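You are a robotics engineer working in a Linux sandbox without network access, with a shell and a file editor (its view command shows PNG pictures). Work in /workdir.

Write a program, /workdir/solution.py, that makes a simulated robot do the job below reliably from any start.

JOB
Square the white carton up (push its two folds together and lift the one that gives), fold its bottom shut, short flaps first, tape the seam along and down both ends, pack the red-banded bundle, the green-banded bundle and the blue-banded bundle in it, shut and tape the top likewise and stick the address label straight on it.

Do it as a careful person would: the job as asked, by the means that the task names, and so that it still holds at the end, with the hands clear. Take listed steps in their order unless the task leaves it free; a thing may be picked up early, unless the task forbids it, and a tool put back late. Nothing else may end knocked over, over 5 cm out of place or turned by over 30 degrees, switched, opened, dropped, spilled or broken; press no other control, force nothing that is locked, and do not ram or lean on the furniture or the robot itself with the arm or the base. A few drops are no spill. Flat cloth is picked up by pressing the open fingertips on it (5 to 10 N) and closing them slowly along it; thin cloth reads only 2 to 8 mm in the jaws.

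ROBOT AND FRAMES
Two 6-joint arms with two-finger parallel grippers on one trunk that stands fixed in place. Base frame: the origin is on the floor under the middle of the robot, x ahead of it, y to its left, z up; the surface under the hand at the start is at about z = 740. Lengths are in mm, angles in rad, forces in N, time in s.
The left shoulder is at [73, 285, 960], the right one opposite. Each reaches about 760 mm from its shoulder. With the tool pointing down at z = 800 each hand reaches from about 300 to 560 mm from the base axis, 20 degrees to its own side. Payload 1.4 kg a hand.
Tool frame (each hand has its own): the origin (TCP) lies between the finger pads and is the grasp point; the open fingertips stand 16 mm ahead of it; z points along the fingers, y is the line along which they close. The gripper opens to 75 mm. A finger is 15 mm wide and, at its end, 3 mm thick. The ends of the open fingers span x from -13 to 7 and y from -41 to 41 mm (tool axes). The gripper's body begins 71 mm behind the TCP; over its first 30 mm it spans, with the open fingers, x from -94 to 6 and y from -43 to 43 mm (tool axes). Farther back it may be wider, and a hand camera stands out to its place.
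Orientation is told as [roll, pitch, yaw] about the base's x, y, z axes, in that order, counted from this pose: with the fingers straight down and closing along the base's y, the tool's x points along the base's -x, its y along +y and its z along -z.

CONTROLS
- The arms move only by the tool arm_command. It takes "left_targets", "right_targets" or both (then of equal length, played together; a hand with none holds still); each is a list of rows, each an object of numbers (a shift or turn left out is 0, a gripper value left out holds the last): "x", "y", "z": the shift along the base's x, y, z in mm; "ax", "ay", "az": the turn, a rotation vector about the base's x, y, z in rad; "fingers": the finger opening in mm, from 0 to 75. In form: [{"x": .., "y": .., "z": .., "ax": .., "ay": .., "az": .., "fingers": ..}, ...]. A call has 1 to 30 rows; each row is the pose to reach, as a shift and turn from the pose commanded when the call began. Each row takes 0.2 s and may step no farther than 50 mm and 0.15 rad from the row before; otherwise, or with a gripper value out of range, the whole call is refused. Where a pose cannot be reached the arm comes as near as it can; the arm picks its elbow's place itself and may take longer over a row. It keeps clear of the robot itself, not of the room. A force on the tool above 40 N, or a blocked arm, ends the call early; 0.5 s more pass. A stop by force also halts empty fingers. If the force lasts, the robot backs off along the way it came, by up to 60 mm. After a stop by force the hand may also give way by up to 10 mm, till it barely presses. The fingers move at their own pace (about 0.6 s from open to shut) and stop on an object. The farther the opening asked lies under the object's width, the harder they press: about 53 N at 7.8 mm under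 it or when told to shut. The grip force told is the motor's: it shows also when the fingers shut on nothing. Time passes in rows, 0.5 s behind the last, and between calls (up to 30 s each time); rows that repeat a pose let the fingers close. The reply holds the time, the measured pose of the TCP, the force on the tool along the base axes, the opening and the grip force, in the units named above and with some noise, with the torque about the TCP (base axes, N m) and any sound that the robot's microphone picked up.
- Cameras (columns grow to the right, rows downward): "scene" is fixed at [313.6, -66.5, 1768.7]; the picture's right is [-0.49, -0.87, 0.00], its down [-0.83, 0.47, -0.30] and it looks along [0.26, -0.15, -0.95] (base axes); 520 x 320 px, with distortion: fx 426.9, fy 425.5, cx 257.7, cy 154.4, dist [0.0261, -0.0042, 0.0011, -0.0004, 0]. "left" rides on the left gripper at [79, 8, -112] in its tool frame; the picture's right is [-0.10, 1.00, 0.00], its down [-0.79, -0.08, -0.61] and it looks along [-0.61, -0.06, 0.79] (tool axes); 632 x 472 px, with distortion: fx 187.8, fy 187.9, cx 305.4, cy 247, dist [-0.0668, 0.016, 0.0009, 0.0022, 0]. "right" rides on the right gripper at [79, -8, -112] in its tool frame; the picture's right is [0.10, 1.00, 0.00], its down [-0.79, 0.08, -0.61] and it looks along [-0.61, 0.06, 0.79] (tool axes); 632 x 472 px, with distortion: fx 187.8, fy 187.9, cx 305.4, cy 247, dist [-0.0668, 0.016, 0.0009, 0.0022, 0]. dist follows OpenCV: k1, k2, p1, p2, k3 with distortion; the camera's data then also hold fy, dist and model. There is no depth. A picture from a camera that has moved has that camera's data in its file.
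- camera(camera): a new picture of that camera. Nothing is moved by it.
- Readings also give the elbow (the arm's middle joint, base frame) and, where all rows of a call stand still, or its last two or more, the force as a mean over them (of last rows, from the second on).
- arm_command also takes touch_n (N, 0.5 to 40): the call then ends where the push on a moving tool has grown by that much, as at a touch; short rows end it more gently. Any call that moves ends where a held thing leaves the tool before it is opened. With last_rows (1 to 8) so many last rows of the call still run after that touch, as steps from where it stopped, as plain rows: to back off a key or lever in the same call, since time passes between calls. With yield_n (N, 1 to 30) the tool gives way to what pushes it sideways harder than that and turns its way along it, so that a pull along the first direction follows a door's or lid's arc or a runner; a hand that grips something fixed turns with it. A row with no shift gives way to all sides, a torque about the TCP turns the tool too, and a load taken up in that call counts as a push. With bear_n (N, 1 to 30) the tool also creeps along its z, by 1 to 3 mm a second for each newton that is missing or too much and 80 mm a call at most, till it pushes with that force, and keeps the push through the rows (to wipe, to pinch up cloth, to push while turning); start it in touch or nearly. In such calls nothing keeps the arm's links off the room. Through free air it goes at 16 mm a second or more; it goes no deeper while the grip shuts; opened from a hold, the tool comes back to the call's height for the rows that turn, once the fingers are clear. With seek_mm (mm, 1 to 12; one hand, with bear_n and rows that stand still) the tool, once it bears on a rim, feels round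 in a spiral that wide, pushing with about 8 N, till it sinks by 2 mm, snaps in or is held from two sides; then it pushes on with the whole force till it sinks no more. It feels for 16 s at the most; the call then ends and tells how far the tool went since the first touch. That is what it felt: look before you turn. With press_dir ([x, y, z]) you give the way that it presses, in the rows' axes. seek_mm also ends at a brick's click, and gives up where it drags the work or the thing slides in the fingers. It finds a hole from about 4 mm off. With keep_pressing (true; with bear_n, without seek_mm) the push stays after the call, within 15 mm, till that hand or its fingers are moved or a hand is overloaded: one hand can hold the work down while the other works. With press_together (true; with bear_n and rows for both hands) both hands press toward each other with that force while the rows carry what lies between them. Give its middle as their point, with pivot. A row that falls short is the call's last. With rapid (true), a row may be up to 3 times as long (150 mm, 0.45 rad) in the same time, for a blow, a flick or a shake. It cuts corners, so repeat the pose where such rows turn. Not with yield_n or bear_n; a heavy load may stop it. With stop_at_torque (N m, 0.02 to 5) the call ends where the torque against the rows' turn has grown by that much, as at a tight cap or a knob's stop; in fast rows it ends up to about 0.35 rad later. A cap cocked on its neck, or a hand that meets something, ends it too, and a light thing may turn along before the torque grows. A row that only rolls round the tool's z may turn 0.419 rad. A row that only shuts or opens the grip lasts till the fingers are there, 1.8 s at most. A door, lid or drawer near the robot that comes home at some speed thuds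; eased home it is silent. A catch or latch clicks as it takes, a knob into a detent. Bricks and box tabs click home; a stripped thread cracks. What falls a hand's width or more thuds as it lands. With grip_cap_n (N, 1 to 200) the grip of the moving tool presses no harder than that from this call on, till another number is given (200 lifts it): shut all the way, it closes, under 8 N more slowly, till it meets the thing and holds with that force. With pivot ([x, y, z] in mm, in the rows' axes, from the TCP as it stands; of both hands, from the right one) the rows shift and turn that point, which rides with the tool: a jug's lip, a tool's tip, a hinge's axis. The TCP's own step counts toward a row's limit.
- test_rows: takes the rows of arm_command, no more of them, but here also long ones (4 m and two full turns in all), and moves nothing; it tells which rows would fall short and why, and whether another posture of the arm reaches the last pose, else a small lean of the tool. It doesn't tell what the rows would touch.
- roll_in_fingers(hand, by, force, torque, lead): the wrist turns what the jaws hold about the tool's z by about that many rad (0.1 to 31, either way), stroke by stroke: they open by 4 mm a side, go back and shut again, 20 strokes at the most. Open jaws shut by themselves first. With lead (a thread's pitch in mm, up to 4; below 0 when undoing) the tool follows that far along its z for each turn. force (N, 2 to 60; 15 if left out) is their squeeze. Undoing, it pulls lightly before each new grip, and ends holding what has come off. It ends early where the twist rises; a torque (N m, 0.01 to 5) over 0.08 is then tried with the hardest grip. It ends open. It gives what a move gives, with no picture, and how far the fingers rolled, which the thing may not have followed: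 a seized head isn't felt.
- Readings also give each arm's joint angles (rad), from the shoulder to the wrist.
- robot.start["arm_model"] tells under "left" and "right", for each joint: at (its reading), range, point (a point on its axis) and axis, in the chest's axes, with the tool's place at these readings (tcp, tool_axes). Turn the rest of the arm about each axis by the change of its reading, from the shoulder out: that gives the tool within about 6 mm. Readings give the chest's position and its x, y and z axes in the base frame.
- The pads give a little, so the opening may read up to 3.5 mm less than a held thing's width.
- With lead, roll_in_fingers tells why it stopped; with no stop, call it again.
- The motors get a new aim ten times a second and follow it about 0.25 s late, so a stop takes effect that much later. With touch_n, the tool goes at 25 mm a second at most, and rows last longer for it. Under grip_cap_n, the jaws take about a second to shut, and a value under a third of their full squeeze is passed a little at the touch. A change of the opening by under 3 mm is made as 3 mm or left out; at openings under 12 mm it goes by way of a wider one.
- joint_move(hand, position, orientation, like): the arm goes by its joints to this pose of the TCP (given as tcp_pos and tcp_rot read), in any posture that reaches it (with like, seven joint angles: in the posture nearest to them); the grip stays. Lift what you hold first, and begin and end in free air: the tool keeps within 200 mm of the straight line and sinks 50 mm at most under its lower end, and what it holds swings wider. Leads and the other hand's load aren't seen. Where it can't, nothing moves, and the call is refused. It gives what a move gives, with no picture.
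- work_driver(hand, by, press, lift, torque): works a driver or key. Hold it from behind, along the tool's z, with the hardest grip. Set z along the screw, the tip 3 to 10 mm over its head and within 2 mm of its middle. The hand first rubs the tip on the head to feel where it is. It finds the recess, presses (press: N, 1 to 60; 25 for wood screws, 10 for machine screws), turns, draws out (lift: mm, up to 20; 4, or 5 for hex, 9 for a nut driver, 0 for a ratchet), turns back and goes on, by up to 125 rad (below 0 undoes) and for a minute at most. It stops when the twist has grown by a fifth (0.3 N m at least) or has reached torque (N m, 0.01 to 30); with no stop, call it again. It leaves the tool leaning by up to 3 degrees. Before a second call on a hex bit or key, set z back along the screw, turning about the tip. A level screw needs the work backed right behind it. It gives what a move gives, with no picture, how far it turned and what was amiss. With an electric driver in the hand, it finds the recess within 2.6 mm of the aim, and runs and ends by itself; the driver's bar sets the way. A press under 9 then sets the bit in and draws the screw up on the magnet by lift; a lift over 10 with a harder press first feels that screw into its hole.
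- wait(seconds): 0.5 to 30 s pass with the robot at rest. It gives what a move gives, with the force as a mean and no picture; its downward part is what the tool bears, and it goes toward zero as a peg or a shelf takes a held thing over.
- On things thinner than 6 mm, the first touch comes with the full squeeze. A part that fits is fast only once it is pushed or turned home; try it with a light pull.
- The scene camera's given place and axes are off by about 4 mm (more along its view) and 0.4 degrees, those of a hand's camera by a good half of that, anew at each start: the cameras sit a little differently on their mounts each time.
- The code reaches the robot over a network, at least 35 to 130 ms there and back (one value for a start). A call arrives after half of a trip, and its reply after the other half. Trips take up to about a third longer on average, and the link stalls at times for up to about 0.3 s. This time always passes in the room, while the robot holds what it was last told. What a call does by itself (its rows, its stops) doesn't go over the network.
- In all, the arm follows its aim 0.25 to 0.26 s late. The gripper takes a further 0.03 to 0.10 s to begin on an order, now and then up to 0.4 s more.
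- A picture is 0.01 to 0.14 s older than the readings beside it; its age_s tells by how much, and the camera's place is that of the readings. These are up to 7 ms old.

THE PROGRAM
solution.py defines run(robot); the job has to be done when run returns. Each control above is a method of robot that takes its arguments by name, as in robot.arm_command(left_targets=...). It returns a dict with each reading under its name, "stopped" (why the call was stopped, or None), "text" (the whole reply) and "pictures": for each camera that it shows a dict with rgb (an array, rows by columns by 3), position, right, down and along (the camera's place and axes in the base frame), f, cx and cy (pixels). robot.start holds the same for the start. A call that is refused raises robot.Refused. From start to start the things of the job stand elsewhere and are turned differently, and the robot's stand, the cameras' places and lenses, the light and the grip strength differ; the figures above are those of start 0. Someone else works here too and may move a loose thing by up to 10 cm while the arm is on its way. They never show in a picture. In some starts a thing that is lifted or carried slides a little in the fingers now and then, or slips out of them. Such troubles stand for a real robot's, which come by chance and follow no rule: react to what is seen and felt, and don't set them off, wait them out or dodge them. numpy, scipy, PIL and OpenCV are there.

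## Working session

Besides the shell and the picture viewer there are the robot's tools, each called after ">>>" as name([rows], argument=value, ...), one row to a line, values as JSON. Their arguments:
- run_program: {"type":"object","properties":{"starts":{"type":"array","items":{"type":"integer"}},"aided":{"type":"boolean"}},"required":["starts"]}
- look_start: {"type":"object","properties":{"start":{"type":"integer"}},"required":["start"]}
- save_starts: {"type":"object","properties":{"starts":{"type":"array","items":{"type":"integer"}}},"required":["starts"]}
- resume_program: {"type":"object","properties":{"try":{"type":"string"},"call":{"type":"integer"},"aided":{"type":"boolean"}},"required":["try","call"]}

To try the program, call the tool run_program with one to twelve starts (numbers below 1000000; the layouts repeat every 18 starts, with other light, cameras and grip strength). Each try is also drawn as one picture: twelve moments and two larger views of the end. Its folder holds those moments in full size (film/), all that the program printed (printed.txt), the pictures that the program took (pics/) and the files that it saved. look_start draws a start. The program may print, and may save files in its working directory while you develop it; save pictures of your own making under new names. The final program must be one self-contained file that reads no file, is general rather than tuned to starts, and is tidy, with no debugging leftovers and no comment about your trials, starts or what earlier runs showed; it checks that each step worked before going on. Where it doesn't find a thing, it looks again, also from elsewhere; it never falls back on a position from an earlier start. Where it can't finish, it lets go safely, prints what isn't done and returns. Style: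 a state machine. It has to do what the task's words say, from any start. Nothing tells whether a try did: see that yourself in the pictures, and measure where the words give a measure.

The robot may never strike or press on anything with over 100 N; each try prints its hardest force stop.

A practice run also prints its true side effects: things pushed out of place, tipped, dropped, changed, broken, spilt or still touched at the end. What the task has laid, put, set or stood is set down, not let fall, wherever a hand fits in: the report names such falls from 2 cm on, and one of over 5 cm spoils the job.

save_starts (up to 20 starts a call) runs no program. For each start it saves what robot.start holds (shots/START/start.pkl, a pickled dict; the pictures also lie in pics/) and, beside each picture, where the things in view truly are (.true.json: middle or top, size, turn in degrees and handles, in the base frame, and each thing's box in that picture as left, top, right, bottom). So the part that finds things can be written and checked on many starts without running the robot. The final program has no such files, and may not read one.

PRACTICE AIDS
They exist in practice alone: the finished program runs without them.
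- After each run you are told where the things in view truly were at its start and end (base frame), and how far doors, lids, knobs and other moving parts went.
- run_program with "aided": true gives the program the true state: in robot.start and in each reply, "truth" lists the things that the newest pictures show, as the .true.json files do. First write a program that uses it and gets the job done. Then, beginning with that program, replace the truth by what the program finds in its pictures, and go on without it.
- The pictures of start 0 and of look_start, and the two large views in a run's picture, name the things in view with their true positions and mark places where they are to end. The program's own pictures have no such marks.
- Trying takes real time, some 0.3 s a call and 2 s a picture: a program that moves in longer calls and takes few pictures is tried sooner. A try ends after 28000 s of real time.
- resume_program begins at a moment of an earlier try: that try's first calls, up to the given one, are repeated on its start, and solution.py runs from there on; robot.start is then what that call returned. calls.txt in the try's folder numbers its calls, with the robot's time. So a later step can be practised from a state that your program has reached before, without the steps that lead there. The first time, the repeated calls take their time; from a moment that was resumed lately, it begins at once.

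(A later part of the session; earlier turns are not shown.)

```bash
cd /workdir && cat src/c_see.py
```

```text
# ---------------------------------------------------------------- seeing

def whiteness(rgb):
    return rgb.min(-1) / 80


def hues(rgb):
    """How much redder, and how much bluer, than green each pixel is."""
    logs = np.log(rgb + 10)
    return logs[..., 0] - logs[..., 1], logs[..., 2] - logs[..., 1]


def redness(rgb):
    red, blue = hues(rgb)
    return np.maximum(red + 0.35 * np.minimum(blue, 0), 0.4)


def greenness(rgb):
    red, blue = hues(rgb)
    return 1.5 * np.maximum(-red - np.maximum(blue, 0), 0.08)


def blueness(rgb):
    return np.maximum(-warmth(rgb), 0.35)


def warmth(rgb):
    red, blue = hues(rgb)
    return red - blue


def mount_of(arm, picture):
    """The camera's pose in the tool frame."""
    return arm.read.inverse() @ Pose(picture['position'], axes(picture['along'], x=np.array(picture['right'])))


class Shot:
    """A picture from a hand's camera, freed of its distortion, with the robot itself blanked out."""

    def __init__(self, body, arm, picture):
        self.arm, self.bent, self.mount, self.layers = arm, arm.bent(), mount_of(arm, picture), {}
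        lens = np.array([[picture['f'], 0, picture['cx']], [0, picture['fy'], picture['cy']], [0, 0, 1]])
        self.lens = lens + [[0, 0, 24], [0, 0, 16], [0, 0, 0]]
        height, width = picture['rgb'].shape[:2]
        self.size = (width + 48, height + 32)
        u, v = cv2.initUndistortRectifyMap(lens, np.array(picture['dist'], float), None, self.lens, self.size,
                                           cv2.CV_32FC1)
        self.rgb = cv2.remap(picture['rgb'], u, v, cv2.INTER_CUBIC, borderMode=cv2.BORDER_REPLICATE)
        self.blank = (u < 2) | (u > width - 3) | (v < 2) | (v > height - 3) | self.robot_in_view(body)
        self.blank[[0, -1]] = self.blank[:, [0, -1]] = True

    def robot_in_view(self, body):
        camera = self.camera()
        rows, columns = (np.arange(1.5, n, 4) for n in self.size[::-1])
        rays = unit(grid(rows, columns, [1])[:, [1, 0, 2]] @ np.linalg.inv(self.lens).T)
        covered = np.zeros(len(rays), bool)
        for arm in body.arms:
            centres, radii = arm.balls(arm.q, arm.opening)
            centres, radii = camera.local(centres), radii + (4 if arm is self.arm else 10)
            apart = norm(centres)
            far = apart > radii + 26
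            covered |= (rays @ centres[far].T > np.sqrt(apart[far] ** 2 - radii[far] ** 2)).any(-1)
        return cv2.resize(covered.reshape(len(rows), -1).astype(np.uint8), self.size) > 0

    def camera(self, errors=None):
        errors = self.arm.errors if errors is None else errors
        return (self.arm.true_pose(self.bent, errors) @ self.mount).nudged(errors[9:])

    def pixels(self, local):
        """Pixels of points in the camera's frame; those behind it come out far outside the picture."""
        depth = np.maximum(local[..., 2:], 1e-3)
        return local[..., :2] / depth * np.diag(self.lens)[:2] + self.lens[:2, 2]

    def layer(self, colour, blur):
        """A measure of colour at each pixel; NaN where the picture is blank."""
        if (colour, blur) not in self.layers:
            smooth = cv2.GaussianBlur(self.rgb.astype(np.float32), (0, 0), blur)
            self.layers[colour, blur] = np.where(self.blank, np.nan, colour(smooth))
        return self.layers[colour, blur]

    def pick(self, colour, pixels, blur=1):
        u, v = (np.clip(pixels[..., k] + 0.5, 0, self.size[k] - 1).astype(np.int32) for k in (0, 1))
        return self.layer(colour, blur)[v, u]

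    def colour_at(self, colour, points, blocks=()):
        """The colour at which points show; NaN where they are hidden."""
        camera = self.camera()
        values = self.pick(colour, self.pixels(camera.local(points)))
        for thing in (SHELF, *blocks):
            values[thing.hides(camera.p, points)] = np.nan
        return values

    def trace(self, outline, camera):
        """Where the points of an outline show, and the outward normals of their edges in the picture."""
        at, ahead, beside = (self.pixels(camera.local(outline.points + d)) for d in (0, outline.along, outline.out))
        normal = unit((ahead - at)[:, ::-1] * [1, -1] + 1e-9)
        return at, normal * np.sign(((beside - at) * normal).sum(-1))[:, None]

    def edges(self, outline, camera, radius, blocks=()):
        """Seeks the steepest fall of colour across an outline, within a radius in pixels.

        Gives the numbers of the points for which one is found, its pixels and normals, and how many were in view.
        """
        at, normal = self.trace(outline, camera)
        shown = outline.faces(camera.p) & np.isfinite(self.pick(outline.colour, at, 0.6))
        for thing in (SHELF, *blocks):
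            shown &= ~thing.hides(camera.p, outline.points)
        index, steps = np.flatnonzero(shown), span(radius + 0.75, 0.25)
        line = at[index, None] + steps[:, None] * normal[index, None]
        values = map_coordinates(self.layer(outline.colour, 0.6), [line[..., 1], line[..., 0]], order=1, cval=np.nan)
        fall, steps = np.nan_to_num(values[:, :-6] - values[:, 6:]), steps[3:-3]
        peak, top = fall.argmax(1), fall.max(1)
        weight = np.clip(fall - 0.7 * top[:, None], 0, None) * (np.abs(steps - steps[peak][:, None]) < 2)
        found = at[index] + ((weight * steps).sum(1) / (weight.sum(1) + 1e-9))[:, None] * normal[index]
        good = (top > 0.14) & (peak > 0) & (peak < len(steps) - 1)
        return index[good], found[good], normal[index[good]], len(index)


class Outline:
    """Points on the edges at which a colour falls off.

    Each comes with the way along its edge, the way out of its face, that face's normal, and the normal of
    a like face across the edge (or zero), which has to be turned away for the edge to show.
    """

    def __init__(self, colour, rows):
        self.colour, self.rows = colour, np.reshape(rows, (-1, 5, 3))
        self.points, self.along, self.out, self.face, self.across = self.rows.transpose(1, 0, 2)

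    def __add__(self, other):
        return Outline(self.colour, np.vstack([self.rows, other.rows]))

    def __getitem__(self, index):
        return Outline(self.colour, self.rows[index])

    def at(self, pose):
        rows = self.rows @ pose.R.T
        rows[:, 0] += pose.p
        return Outline(self.colour, rows)

    def faces(self, eye):
        """Which points are turned so that they show from an eye (or an array of eyes)."""
        return ((eye @ self.face.T > (self.points * self.face).sum(-1))
                & (eye @ self.across.T <= (self.points * self.across).sum(-1)))


def edge(a, b, out, face=Z, across=(0, 0, 0), spacing=5.0):
    """The rows of an outline for one straight edge."""
    a, b = np.array(a, float), np.array(b, float)
    count = max(1, round(norm(b - a) / spacing) - 1)
    return [(a + (b - a) * (k + 1) / (count + 1), unit(b - a), out, face, across) for k in range(count)]


def rectangle(low, high, z, spacing=5.0):
    """The rows of an outline for a level rectangle."""
    (x0, y0), (x1, y1) = low, high
    return [row for a, b, out in (((x0, y0), (x1, y0), -Y), ((x1, y0), (x1, y1), X), ((x1, y1), (x0, y1), Y),
                                  ((x0, y1), (x0, y0), -X)) for row in edge((*a, z), (*b, z), out, spacing=spacing)]


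def support(shots, outline, poses, gap):
    """How much the colour falls across an outline, from a gap inside to a gap outside, at each of the poses."""
    total = np.zeros(len(poses.p))
    pairs = np.vstack([outline.points - gap * outline.out, outline.points + gap * outline.out])
    for shot in shots:
        seen = shot.camera().inverse() @ poses
        blur = int(np.clip(0.6 * gap * shot.lens[0, 0] / np.median(norm(seen.at(pairs.mean(0)))), 1, 5))
        for part in np.array_split(np.arange(len(total)), len(total) * len(pairs) // 200000 + 1):
            inner, outer = np.split(shot.pick(outline.colour, shot.pixels(seen[part].at(pairs)), blur), 2, -1)
            shown = outline.faces(seen[part].inverse().p)
            total[part] += np.nansum(np.clip(inner - outer, -0.4, 0.7) * shown, -1)
    return total


def search(shots, outline, pose, reach, swing, step):
    """The pose with the most support for an outline, within a reach (x, y) and a swing (degrees) of a first one."""
    per_mm = 1.3 / DEG / norm(outline.points[:, :2]).max()
    changes = grid(*(span(r, step) for r in np.broadcast_to(reach, 2)), span(swing, step * per_mm))
    thinned = outline[np.unique(np.linspace(0, len(outline.points) - 1, max(40, 2000000 // len(changes))).astype(int))]
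    scores = support(shots, thinned, slid(pose, changes), 0.8 * step)
    while step > 2.5:
        step /= 2
        near = grid(*[(-step, 0, step)] * 3) * [1, 1, per_mm * (swing > 0)]
        changes = np.unique(np.round((changes[np.argsort(-scores)[:16], None] + near).reshape(-1, 3), 3), axis=0)
        scores = support(shots, outline, slid(pose, changes), max(step, 2.5))
    return slid(pose, changes[scores.argmax()])


def fit(shots, model, spread, blocks=(), radii=(5, 3, 2)):
    """Fits the unknowns of a model, which gives an outline for them, to the edges in pictures.

    Gives the unknowns, their doubt, and the part of the outline in view that lies on an edge.
    """
    x, cameras = np.zeros(len(spread)), [shot.camera() for shot in shots]
    for radius in radii:
        outline = model(x)
        marks = [shot.edges(outline, camera, radius, blocks) for shot, camera in zip(shots, cameras)]

        def misfit(unknowns):
            points = model(unknowns).points
            return np.concatenate([((shot.pixels(camera.local(points[index])) - found) * normal).sum(-1)
                                   for shot, camera, (index, found, normal, _) in zip(shots, cameras, marks)])

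        x, doubt = solve(misfit, x, spread, max(0.6, radius / 5), 4)
    return x, doubt, (np.abs(misfit(x)) < 1.3).sum() / max(sum(mark[3] for mark in marks), 20)


def locate(shots, outline, pose, reach, swing, step, blocks=()):
    """Seeks a rigid thing that keeps its height. Gives its pose and how much of it was found, 0 if too little."""
    pose = search(shots, outline, pose, reach, swing, step)
    x, doubt, part = fit(shots, lambda change: outline.at(slid(pose, change)), (8, 8, 6), blocks)
    return slid(pose, x), part * (doubt.max() < 2)


def sighting(shot, outline):
    """Lays an outline on a picture whose camera may be some degrees off; gives the edges found, or None."""
    camera = shot.camera()
    change = grid([0], [0], [0], span(7.2, 1.2), span(7.2, 1.2), span(5, 2.5))
    turned = Pose(camera.p, camera.R @ turn(change[:, 3:] * DEG))
    change = change[support([shot], outline[::2], camera @ turned.inverse(), 5).argmax()]
    for radius in (8, 5, 3, 2):
        index, found, normal, shown = shot.edges(outline, camera.nudged(change), radius)
        if len(index) < max(40, 0.45 * shown):
            return None

        def misfit(x):
            return ((shot.pixels(camera.nudged(x).local(outline.points[index])) - found) * normal).sum(-1)

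        change = solve(misfit, change, [15] * 3 + [4] * 3, max(0.4, radius / 6), 4)[0]
    return (shot, index, found, normal) if np.median(np.abs(misfit(change))) < 0.5 else None


def calibrate(sightings, outline, pose):
    """Finds the errors of the arms, and the pose of a thing on the table, from its outline in many pictures."""
    arms = list({shot.arm: None for shot, *_ in sightings})

    def misfit(x):
        points, parts = slid(pose, x[:3]).at(outline.points), []
        for shot, index, found, normal in sightings:
            camera = shot.camera(x[3:].reshape(-1, 15)[arms.index(shot.arm)])
            parts.append(((shot.pixels(camera.local(points[index[::2]])) - found[::2]) * normal[::2]).sum(-1))
        return np.concatenate(parts)

    spread = np.array([40, 40, 8] + ([1.5] * 6 + [6, 4, 2] + [2.5] * 3 + [0.2] * 3) * len(arms)) / 1.5
    x = solve(misfit, np.zeros(len(spread)), spread, 0.4, 9)[0]
    for arm, errors in zip(arms, x[3:].reshape(-1, 15)):
        arm.errors = errors
    return slid(pose, x[:3]), np.median(np.abs(misfit(x)))
```

```bash
cd /workdir && cat src/d_carton.py src/e_things.py src/f_job.py src/g_survey.py
```

```text
# ---------------------------------------------------------------- the carton

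HALF = np.array([110.0, 75.0, 50.5])    # inner half sizes; x along the seam, z toward the top flaps
BOARD, FLAP = 3.0, 77.0
SIDES = {'left': -X, 'right': X, 'front': -Y, 'back': Y}
SHORT, LONG = ('left', 'right'), ('front', 'back')
TOP, BOTTOM = 1, -1


def half_width(side):
    return HALF[1] if side in SHORT else HALF[0]


class Carton:
    """The opened carton: its pose, how far it is out of square, and how far each flap is folded in."""

    def __init__(self, pose, skew=0.0, angles=None):
        self.pose, self.skew = pose, skew
        self.angles = {(side, end): 0.0 for side in SIDES for end in (TOP, BOTTOM)} | (angles or {})

    def at(self, pose):
        return Carton(pose, self.skew, self.angles)

    def folded(self, angles):
        return Carton(self.pose, self.skew, self.angles | angles)

    def turned_over(self):
        """The same carton with the names of its ends, and of its front and back, exchanged."""
        across = {'front': 'back', 'back': 'front'}
        angles = {(across.get(side, side), -end): angle for (side, end), angle in self.angles.items()}
        return Carton(self.pose @ Pose(R=about(X, math.pi)), -self.skew, angles)

    def wall(self, side, end=TOP):
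        """The frame in the middle of a wall's inner face: y toward one end, z outward."""
        n, leaning = SIDES[side], about(Z, self.skew) @ SIDES[side]
        middle, out = (n * HALF[0], leaning) if side in SHORT else (leaning * HALF[1], n)
        return self.pose @ Pose(middle, axes(out, y=end * Z))

    def flap(self, side, end, angle=None):
        """The frame in the middle of a flap's crease: y toward its free edge, z out of its outer face."""
        angle = self.angles[side, end] if angle is None else angle
        return self.wall(side, end) @ Pose([0, 46.5 if side in SHORT else 50.5, 0], about(X, -angle))

    def blocks(self):
        parts = {}
        for side in SIDES:
            width = half_width(side)
            parts[f'carton {side} wall'] = block(self.wall(side), (-width, -50.5, 0), (width, 50.5, BOARD))
            for end in (TOP, BOTTOM):
                parts[f'carton {side} flap {end}'] = block(self.flap(side, end), (3 - width, 0, 0), (width - 3, FLAP, BOARD))
        return parts


# ---------------------------------------------------------------- the other things

def flat_outline():
    """The upper faces of the flat carton's flaps; x runs from its left fold to the right, y to its top."""
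    def corner(x, y):
        return x, y, 6.3 + 5.2 * min(x + 185, 150) / 150

    rows = []
    for side in (1, -1):
        for x0, x1, end in ((-183, -38, 123.5), (-32.4, 183, 127.2)):
            rows += edge(corner(x0, side * end), corner(x1, side * end), side * Y)
            rows += edge(corner(x0, side * 51), corner(x0, side * end), -X)
            rows += edge(corner(x1, side * 51), corner(x1, side * end), X)
    return Outline(whiteness, rows)


FLAT = flat_outline()


def band_rows(x=18.5, y=28.0, z=32.5):
    """The band round a bundle, which lies along x."""
    rows = []
    for s in (1, -1):
        rows += edge((s * x, -y, z), (s * x, y, z), s * X, spacing=4)
        for height, out, face, across in ((z, s * Y, Z, s * Y), (z, Z, s * Y, Z), (0, -Z, s * Y, 0 * Z)):
            rows += edge((-x, s * y, height), (x, s * y, height), out, face, across, 4)
        for end in (1, -1):
            rows += edge((end * x, s * y, 0), (end * x, s * y, z), end * X, s * Y, spacing=4)
    return rows


BANDS = {'red': Outline(redness, band_rows()), 'green': Outline(greenness, band_rows()),
         'blue': Outline(blueness, band_rows())}


def gun_outline():
    """The red hub and handle of the tape gun, which lies on its side; x runs from the handle to the hub."""
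    ways = about(Z, np.arange(36) * 10 * DEG)
    rows = [(37 * R[:, 0] + 26 * Z, R[:, 1], R[:, 0], Z, 0 * Z) for R in ways]
    rows += edge((-192, -35, 14), (-192, -13, 14), -X, Z, -X)
    for y, out in ((-35, -Y), (-13, Y)):
        rows += edge((-192, y, 14), (-64, y, 14), out, Z, out, 6)
        rows += edge((-192, y, -14), (-64, y, -14), -Z, out, spacing=6)
    return Outline(redness, rows)


GUN, GUN_HEIGHT = gun_outline(), TABLE + 29
LABEL, LABEL_HEIGHT = Outline(whiteness, rectangle((-38, -57), (38, 57), 0)), TABLE + 75    # -y is its free end
LEAN = Pose(2 * Z, about(X, 59.2 * DEG))    # the leaflet's sheet, from the middle of its lower edge
LEAFLET = Outline(whiteness, edge((-210, 0, 0), (210, 0, 0), -Y, spacing=10)
                  + edge((-210, 0, 0), (-210, 190, 0), -X, spacing=10)
                  + edge((210, 0, 0), (210, 190, 0), X, spacing=10)).at(LEAN)


# ---------------------------------------------------------------- the robot at its job

class Job(Body):
    """The robot, with what it knows of the things of its job."""

    def __init__(self, robot):
        super().__init__(robot)
        self.table = self.flat = self.carton = self.gun = self.label = None
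        self.bundles = {}

    def rest(self, arm):
        """Draws an arm back over its own base."""
        pose = arm.tool([0.25 if arm is self.left else -0.55, -0.25, 1.45, 1.35, math.pi / 2, 0])
        if max(np.multiply(arm.aim.pose.gap(pose), (1, 100))) > 25:
            self.travel(arm, pose)

    def shot(self, arm):
        picture = self.note(self.robot.camera(camera=arm.name))['pictures'][arm.name]
        arm.mount = mount_of(arm, picture)
        return Shot(self, arm, picture)

    def in_view(self, arm, poses, points):
        """The part of some points that a hand's camera would see, for an array of tool poses."""
        cameras = poses @ arm.mount
        eyes = cameras.p[:, None]
        rays, length = unit(points - eyes), norm(points - eyes)
        local = rays @ cameras.R
        seen = (np.abs(local[..., :2]) < [1.45, 1.15] * local[..., 2:]).all(-1)
        for one in self.arms:
            centres, radii = one.balls(one.reach(poses)[0] if one is arm else one.q)
            apart = norm(centres - eyes)[:, None]
            behind = rays @ np.swapaxes(centres - eyes, -1, -2) > np.sqrt(np.abs(apart ** 2 - (radii + 6) ** 2))
            seen &= ~(behind & (apart > radii + 26) & (apart < length[..., None] + radii)).any(-1)
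        for thing in (SHELF, *self.things.values()):
            seen &= ~thing.hides(eyes, points)
        return seen.mean(-1)

    def viewpoints(self, arm, points, distances, heights=(0.55, 1.0), count=6000):
        """Free tool poses that look at some points from a range of distances and of heights (sines).

        Gives them with their fitness and the part of the points in view.
        """
        turns = Rotation.from_quat(self.random.normal(size=(count, 4))).as_matrix()
        sights = (turns @ unit([-0.15, 0, 1] + self.random.normal(0, (0.1, 0.25, 0), (count, 3)))[..., None])[..., 0]
        eyes = points.mean(0) - self.random.uniform(*distances, (count, 1)) * sights
        poses = Pose(eyes - turns @ arm.mount.p, turns)
        poses = poses[(heights[0] < -sights[:, 2]) & (-sights[:, 2] < heights[1]) & (arm.reach(poses)[1] > 0.1)]
        fitness = self.rate(arm, poses)
        if not (fitness > 0.6).any():
            raise Failed(f'the {arm.name} arm finds no place to look from')
        return poses[fitness > 0.6], fitness[fitness > 0.6], self.in_view(arm, poses[fitness > 0.6], points)


# ---------------------------------------------------------------- getting to know the place

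def overview(job, headings):
    """Pictures of the table from high above."""
    arm, shots = job.right, []
    for heading in headings:
        job.travel(arm, arm.tool([heading, -0.1, 1.45, 1.45, math.pi / 2, 0]))
        shots.append(job.shot(arm))
    return shots


def find_flat(shots):
    """The flat carton's pose and the sightings of it, in pictures that are not yet calibrated."""
    guesses = [search([shot], FLAT, flat_pose(350, -250, 0), (320, 420), 90, 20) for shot in shots]
    guesses += [slid(guess, (0, 0, 180)) for guess in guesses]
    seen = [list(filter(None, (sighting(shot, FLAT.at(guess)) for shot in shots))) for guess in guesses]
    return max(zip(guesses, seen), key=lambda pair: sum(len(one[1]) for one in pair[1]))


def varied_views(job, arm, count):
    """Tool poses that show the flat carton from postures as unlike as can be, in a short order."""
    poses, _, part = job.viewpoints(arm, job.flat.at(FLAT.points[::8]), (200, 430), (0.45, 1), 15000)
    q = arm.reach(poses)[0]
    q = q[(job.clearance(arm, q) > 45) & (part > min(0.6, 0.8 * part.max()))]
    chosen, order = [arm.q], [arm.q]
    while len(chosen) <= min(count, len(q)):
        chosen.append(q[np.min([norm((q - one) * [1.5, 1.5, 1.5, 1, 1, 0.6]) for one in chosen], 0).argmax()])
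    chosen.pop(0)
    while chosen:
        order.append(chosen.pop(int(np.argmin([np.abs(one - order[-1]).max() for one in chosen]))))
    return [arm.true_pose(one) for one in order[1:]]


def study_arm(job, arm, sightings):
    """Learns an arm's errors by looking at the flat carton from many sides. Gives the pictures."""
    shots = []
    for pose in varied_views(job, arm, 10):
        job.travel(arm, pose, margin=30)
        shots.append(job.shot(arm))
        seen = sighting(shots[-1], FLAT.at(job.flat))
        if seen:
            sightings.append(seen)
            job.flat = calibrate(sightings, FLAT, job.flat)[0]
    return shots
```

```bash
cd /workdir && cat src/dbg.py src/e1.py mk.sh go.sh mk.py dry.py an/lib.py; cat an/v4.py
```

```text
import pickle, time, os, base64, zlib
np.set_printoptions(precision=2, suppress=True, linewidth=200)
TRUTH, BASE, STATE, DRY = {}, 0, None, 'DRY' in os.environ
def keep(name, what):
    with open(name, 'ab') as f: pickle.dump(what, f)
_note = Body.note
def note(self, reply):
    self.reply = reply; self.calls = getattr(self, 'calls', BASE - 1) + 1
    keep('log.pkl', {k: v for k, v in reply.items() if k not in ('pictures', 'arm_model')})
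    for t in reply.get('truth') or []: TRUTH[t['name']] = t
    if reply.get('stopped'): print("STOP", self.calls, reply['stopped'][:150])
    for k in reply:
        if 'out of reach' in k: print("SHORT", self.calls, k[:5], reply[k])
    if reply.get('sound') or 'sound' in reply.get('text', ''): print("SOUND", self.calls, [l for l in reply['text'].split('\n') if 'sound' in l])
    return _note(self, reply)
Body.note = note
def plain(o, top=False):
    if isinstance(o, Arm) and not top: return ('@arm', o.name)
    if isinstance(o, (Body, np.random.Generator, Shot)) and not top: return ('@body',)
    if callable(o): return ('@f', o.__name__)
    if type(o).__name__ in globals() and hasattr(o, '__dict__') and isinstance(globals()[type(o).__name__], type):
        return ('@', type(o).__name__, {k: plain(v) for k, v in o.__dict__.items() if k not in ('robot', 'reply', 'random', 'calls')})
    if isinstance(o, dict): return ('@d', [(plain(k), plain(v)) for k, v in o.items()])
    if isinstance(o, list): return [plain(v) for v in o]
    if isinstance(o, tuple): return ('@t', [plain(v) for v in o])
    return o
def unplain(o, b):
    if isinstance(o, list): return [unplain(v, b) for v in o]
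    if not isinstance(o, tuple): return o
    if o[0] == '@arm': return getattr(b, o[1])
    if o[0] == '@body': return None
    if o[0] == '@f': return globals()[o[1]]
    if o[0] == '@t': return tuple(unplain(v, b) for v in o[1])
    if o[0] == '@d': return {unplain(k, b): unplain(v, b) for k, v in o[1]}
    c = globals()[o[1]]; x = c.__new__(c); x.__dict__.update({k: unplain(v, b) for k, v in o[2].items()}); return x
def frozen(b): return dict(arms=[plain(a, True) for a in b.arms], job=plain(b, True), truth=dict(TRUTH))
def thaw(b, s):
    for a, d in zip(b.arms, s['arms']): a.__dict__.update(unplain(d, b).__dict__)
    b.__dict__.update(unplain(s['job'], b).__dict__); TRUTH.update({**s['truth'], **TRUTH})
def dump(b, tag=None): keep('state.pkl', (b.calls, tag, pickle.dumps(frozen(b))))
def restore(b):
    thaw(b, pickle.loads(zlib.decompress(base64.b64decode(STATE))))
    if DRY: b.robot.P = {a.name: (a.sent.p, a.sent.R) for a in b.arms}
_shot = Job.shot
def shot_(self, arm):
    s = _shot(self, arm); s.call = self.calls; s.truth = {t['name']: t for t in self.reply.get('truth') or []}
    pic = {k: v for k, v in self.reply['pictures'][arm.name].items() if k != 'rgb'}
    keep('shots.pkl', (self.calls, arm.name, pic, frozen(self), s.truth)); return s
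Job.shot = shot_
def true_flat(T=None):
    T = T or TRUTH; lw, bw = T['white carton left wall'], T['white carton back wall']
    x = unit((np.array(bw['pivot']) - lw['pivot']) * [1, 1, 0]); c = np.array(bw['pivot']) - 185.3 * x
    return flat_pose(c[0], c[1], math.atan2(x[1], x[0]))
def true_pose_of(name, T=None):
    t = (T or TRUTH)[name]; return flat_pose(*t['centre'][:2], t['yaw'] * DEG)
def off(A, B, turn_=360):
    return '(%.0f %.0f %.1f)' % (*(A.p - B.p)[:2], ((yaw_of(A) - yaw_of(B)) / DEG + turn_ / 2) % turn_ - turn_ / 2)
def why(b, arm, pose, **kw):
    q, room = arm.reach(pose); out = {'room': round(float(room), 2)}
    names = list(b.things) + ['arm']
    for n in names:
        c = float(b.clearance(arm, q, ignore=tuple(m for m in names if m != n), touching=True, **kw))
        base = float(b.clearance(arm, q, ignore=tuple(names), touching=True, **kw))
        if c < base - 1e-6 and c < 20: out[n] = round(c)
    out['base'] = round(base); print('why', arm.name, out, np.round(q, 2))
def true_box(T):
    """The carton as the truth has it, upright, or None"""
    K = Carton(Pose()); A, B = [], []
    th = [t['now'] if 'back' not in n else 180 - t['now'] for U in (T, TRUTH) for n, t in U.items() if 'wall' in n and 'now' in t]
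    if not th: return None
    K.skew = (90 - th[0]) * DEG
    for side in SIDES:
        ts = {'front': 'back', 'back': 'front'}.get(side, side); t = T.get(f'white carton {ts} wall')
        if t: A.append(K.wall(side).at([0, 0, 1.5])); B.append(t['centre'])
        for end, e in ((1, 'top'), (-1, 'bottom')):
            n = f'white carton {ts} {e} flap'; t = T.get(n) or TRUTH.get(n)
            if t: K.angles[side, end] = t['now'] * DEG
            if n in T: A.append(K.flap(side, end).at([0, 38.5, 1.5])); B.append(t['centre'])
    if len(A) < 3: return None
    A, B = np.array(A), np.array(B); R = Rotation.align_vectors(B - B.mean(0), A - A.mean(0))[0].as_matrix()
    K.pose = Pose(B.mean(0) - R @ A.mean(0), R); fit_ = np.abs(K.pose.at(A) - B).max()
    if R[2, 2] < -0.7: K = K.turned_over()
    K.fit = fit_; K.n = len(A); return K
def box_text(K):
    if K is None: return 'no box'
    P = K.pose; fl = ' '.join(f"{s[0].upper()}{a / DEG:.0f}" for (s, e), a in K.angles.items() if e > 0) + ''.join(f" {s[0]}{a / DEG:.0f}" for (s, e), a in K.angles.items() if e < 0 and 3 < abs(a / DEG) < 86)
    return f"{np.round(P.p)} yaw {yaw_of(P) / DEG:.0f} {'' if P.R[2, 2] > 0.9995 else np.round(P.R[2], 2)} th {90 - K.skew / DEG:.0f} {fl}" + (f" fit {K.fit:.0f}" if getattr(K, 'fit', 0) > 4 else '')
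def now(b): return {t['name']: t for t in b.reply.get('truth') or []}
def show_box(b, tag=''): print(f"[{b.calls}] {tag} {box_text(true_box(now(b)))}")
def brief(b, arm, F=None, point=TIP):
    F = F or Pose(); p = arm.true_pose()
    print(f"   {arm.name[0]} {np.round(F.local(p.at(point)))} off{np.round((p.at(point) - arm.aim.pose.at(point)) @ F.R)} F{np.round(-arm.force @ F.R)}")
def run(robot):
    job = Job(robot); t0 = time.time()
    job.things['wall'] = block(flat_pose(0, 0, math.pi / 4), (490, -2000, -800), (900, 2000, 2000))
    job.rest(job.left); shots = overview(job, (0.9, 0.3, -0.4, -1.2)); t1 = time.time()
    job.flat, sightings = find_flat(shots); print('flat', len(sightings), off(job.flat, true_flat()), round(time.time() - t1))
    if DRY: job.flat = true_flat()
    else: job.flat = calibrate(sightings, FLAT, job.flat)[0]
    t = TRUTH['carton leaflet']; job.things['leaflet'] = Block(Pose(t['centre'], about(Z, t['yaw'] * DEG)), t['size'])
    study_arm(job, job.right, sightings); job.rest(job.right); job.shot(job.right)
    print('cal', len(sightings), off(job.flat, true_flat()), job.right.errors.round(1), round(time.time() - t0)); print(' ' * 2500)
#!/bin/bash
python3 /workdir/mk.py "$@"
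#!/bin/bash
# go.sh eN.py RUN CALL : build and dry-run
cd /workdir; ./mk.sh $1 $2 $3 && timeout 550 python3 dry.py $2 $3 2>&1 | cut -c1-180 | grep -v '^ *$' | tail -${4:-12}
"""mk.py [eN.py|final] [RUN CALL]: builds solution.py, with the state of an earlier run at a call"""
import sys,glob,pickle,zlib,base64,py_compile,os
os.chdir('/workdir/src'); a=sys.argv[1:]
files=sorted(glob.glob('[a-w]_*.py'))
if a[0]!='final': files+=['dbg.py']+sorted(glob.glob('x_*.py'))+[a[0]]
s=''.join(open(f).read() for f in files)
if len(a)>1:
    d=sorted(glob.glob(f'/workdir/runs/{a[1]}*'))[-1]; n=int(a[2]); best=None; s+=f'\nBASE = {n}\n'
    f=open(d+'/state.pkl','rb')
    while True:
        try: k,tag,v=pickle.load(f)
        except EOFError: break
        if k<=n: best=(k,tag,v)
    print('state of call',best[:2]); s+=f'STATE = {base64.b64encode(zlib.compress(best[2]))!r}\n'
open('../solution.py','w').write(s); py_compile.compile('../solution.py',doraise=True)
"""dry.py RUN CALL | shots/N : runs solution.py on an ideal kinematic robot, to catch slips in the code"""
import sys,glob,pickle,os,runpy,numpy as np
from scipy.spatial.transform import Rotation as Rot
def log(d):
    out=[]; f=open(d+'/log.pkl','rb')
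    while True:
        try: out.append(pickle.load(f))
        except EOFError: return out
U=np.diag([-1.,1,-1])
class Mock:
    class Refused(Exception): pass
    def __init__(s,start):
        s.start=start; s.r=dict(start); s.r['stopped']=None; s.r['text']=''; s.pics=pickle.load(open('/workdir/shots/1/start.pkl','rb'))
        s.P={h:(np.array(start[h+'_tcp_pos'],float),Rot.from_euler('xyz',start[h+'_tcp_rot']).as_matrix()@U) for h in('left','right')}
    def arm_command(s,left_targets=None,right_targets=None,**kw):
        for h,T in(('left',left_targets),('right',right_targets)):
            if not T: continue
            assert len(T)<=30; p0,R0=s.P[h]; pl,Rl=p0,R0
            for t in T:
                p=p0+[t.get(k,0) for k in 'xyz']; R=Rot.from_rotvec([t.get(k,0) for k in('ax','ay','az')]).as_matrix()@R0
                assert np.linalg.norm(p-pl)<=50 and Rot.from_matrix(R@Rl.T).magnitude()<=.15,('step',np.linalg.norm(p-pl),Rot.from_matrix(R@Rl.T).magnitude()); pl,Rl=p,R
                if 'fingers' in t: s.r[h+'_opening']=t['fingers']
            s.P[h]=(p,R); s.r[h+'_tcp_pos']=list(p); s.r[h+'_tcp_rot']=list(Rot.from_matrix(R@U).as_euler('xyz'))
        return dict(s.r)
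    def wait(s,seconds): return dict(s.r)
    def test_rows(s,**k): return dict(text='')
    def camera(s,camera):
        pic=dict(s.pics['pictures'][camera])
        if camera!='scene':
            p0=np.array(s.pics[camera+'_tcp_pos']); R0=Rot.from_euler('xyz',s.pics[camera+'_tcp_rot']).as_matrix()@U; p,R=s.P[camera]
            pic['position']=p+R@R0.T@(pic['position']-p0)
            for k in('right','down','along'): pic[k]=R@R0.T@pic[k]
        return {**s.r,'pictures':{camera:pic}}
if __name__=='__main__':
    a=sys.argv[1]
    if a.startswith('shots'):
        import json
        st=pickle.load(open(a+'/start.pkl','rb')); st['truth']=[t for f in glob.glob(a+'/pics/*.true.json') for t in json.load(open(f))['things']]
    else:
        d=sorted(glob.glob(f'/workdir/runs/{a}*'))[-1]; L=log(d); import re; m=re.findall(r'^BASE = (\d+)',open(d+'/solution.py').read(),re.M); n=int(sys.argv[2])-(int(m[-1]) if m else 0); st={}; T={}
        for l in L[:n+1]:
            st.update(l); T={k:v for k,v in T.items() if 'white carton' not in k or not l.get('truth')}; T.update({t['name']:t for t in l.get('truth') or []})
        st={k:v for k,v in st.items() if 'out of reach' not in k and k not in ('sound',)}; st['truth']=list(T.values())
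    os.environ['DRY']='1'; os.makedirs('/tmp/dry',exist_ok=True); os.chdir('/tmp/dry'); os.system('rm -f /tmp/dry/*')
    runpy.run_path('/workdir/solution.py')['run'](Mock(st))
import glob,pickle,json,os,sys
os.environ['DRY']='1'
def load():
    return ''.join(open(f).read() for f in sorted(glob.glob('/workdir/src/[a-w]_*.py'))+['/workdir/src/dbg.py'])
def truth(n):
    return {t['name']:t for f in glob.glob(f'/workdir/shots/{n}/pics/*.true.json') for t in json.load(open(f))['things']}
class Rb:
    def __init__(s,n=1): s.start=pickle.load(open(f'/workdir/shots/{n}/start.pkl','rb'))
def records(f):
    out=[]; f=open(f,'rb')
    while True:
        try: out.append(pickle.load(f))
        except EOFError: return out
def rundir(r): return sorted(glob.glob(f'/workdir/runs/{r}'+('' if '_' in r else '*')))[-1]
def stored(r, calls=None, last=True):
    """the job (as at the last picture loaded) and the shots of a run"""
    d=rundir(r); job=Job(Rb(1)); shots=[]
    recs=records(d+'/shots.pkl'); files=sorted((f for f in glob.glob(d+'/pics/*.png') if 'scene' not in f), key=lambda f:int(os.path.basename(f).split('_')[0]))[-len(recs):]
    for (call,name,pic,fz,T),f in zip(recs,files):
        if calls is not None and call not in calls: continue
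        TRUTH.clear(); thaw(job,fz); pic['rgb']=cv2.imread(f)[...,::-1].copy()
        s=Shot(job,getattr(job,name),pic); s.call=call; s.truth=T; shots.append(s)
    return job,shots
def draw(s, *outlines, gamma=0.8, blocks=()):
    im=(255*(s.rgb/255.)**gamma).astype(np.uint8)[...,::-1].copy(); im[s.blank]=im[s.blank]*0.6+(40,0,40); c=s.camera()
    for o,col in zip(outlines,((0,255,0),(0,0,255),(255,0,0),(0,255,255),(255,0,255),(255,255,0))*3):
        ok=o.faces(c.p)
        for t in blocks: ok&=~t.hides(c.p,o.points)
        for p in s.pixels(c.local(o.points[ok])):
            if np.abs(p).max()<2000: im[min(max(int(p[1]+.5),0),im.shape[0]-1),min(max(int(p[0]+.5),0),im.shape[1]-1)]=col; cv2.circle(im,(int(p[0]+.5),int(p[1]+.5)),1,col,-1)
    im=im[::-1,::-1].copy(); cv2.putText(im,str(getattr(s,'call',''))+s.arm.name[0],(30,40),0,0.7,(0,255,255),2); return im
def sheet(ims,n=3,scale=0.75,name='a'):
    ims=[cv2.resize(i,None,fx=scale,fy=scale,interpolation=cv2.INTER_AREA if scale<1 else cv2.INTER_CUBIC) for i in ims]
    while len(ims)%n: ims.append(ims[0]*0)
    cv2.imwrite(f'/workdir/v/{name}.png',np.vstack([np.hstack(ims[i:i+n]) for i in range(0,len(ims),n)]))
os.makedirs('/tmp/dry',exist_ok=True); os.chdir('/tmp/dry')
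exec(open('/workdir/an/lib.py').read()); exec(load())
SIDE_EDGE = Outline(warmth, edge((0, -250, 0), (0, 350, 0), -X, spacing=10))
def find_table(shots, near):
    changes = grid(np.arange(-420, -30, 6), [0], span(60, 1.5))
    poses = flat_pose(*near[:2], 0) @ Pose(R=about(Z, -135 * DEG + changes[:, 2] * DEG)) @ Pose(changes * [1, 0, 0])
    side = poses[(support(shots, SIDE_EDGE, poses, 7) + support(shots, SIDE_EDGE, poses, 40)).argmax()]
    x, _, part = fit(shots, lambda x: SIDE_EDGE.at(side.nudged([x[0], 0, 0, 0, 0, x[1]])), (8, 2))
    side = side.nudged([x[0], 0, 0, 0, 0, x[1]])
    depths = np.arange(-450, -20, 3.0)
    points = side.at(grid(depths, np.arange(20, 900, 10), [0])[:, [1, 0, 2]])
    total, count = 0, 0
    for shot in shots:
        white, warm = (shot.colour_at(colour, points).reshape(len(depths), -1, 8) for colour in (whiteness, warmth))
        steps = [np.abs((v[4:] - v[:-4]).mean(-1)) for v in (np.log(white + 0.1), warm)]
        wood = ((warm[4:] > 0.3) & (white[:-4] < 1.25 * np.nanmedian(white[warm > 0.3]) + 0.6)).all(-1) & np.isfinite(steps[0])
        total, count = total + np.where(wood, np.minimum(steps[0] + steps[1], 0.2), 0).sum(-1), count + wood.sum(-1)
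    score = total / (count + 15)
    return side @ Pose([0, depths[2 + score.argmax()], 0]), part, score
import warnings; warnings.simplefilter('ignore'); ims=[]
for d in sorted(glob.glob('/workdir/runs/078_*')):
    job,S=stored(os.path.basename(d)); n=d.split('start')[1]
    if len(S)<12: continue
    t0=time.time(); near=np.mean([true_pose_of(c+'-banded bundle').p for c in BANDS],0); T,part,sc=find_table(S,near); k=sc.argmax(); rest=np.delete(sc,range(max(k-5,0),min(k+6,len(sc))))
    print(n,np.round(T.p),round(yaw_of(T)/DEG,1),round(part,2),sc.max().round(3),rest.max().round(3),round(time.time()-t0,1))
    o=Outline(warmth,edge((0,0,0),(0,600,0),-X,spacing=12)+edge((0,0,0),(900,0,0),-Y,spacing=12)).at(T); ims.append(draw(S[0],o)[190:500,130:480])
sheet(ims,5,0.85)
```

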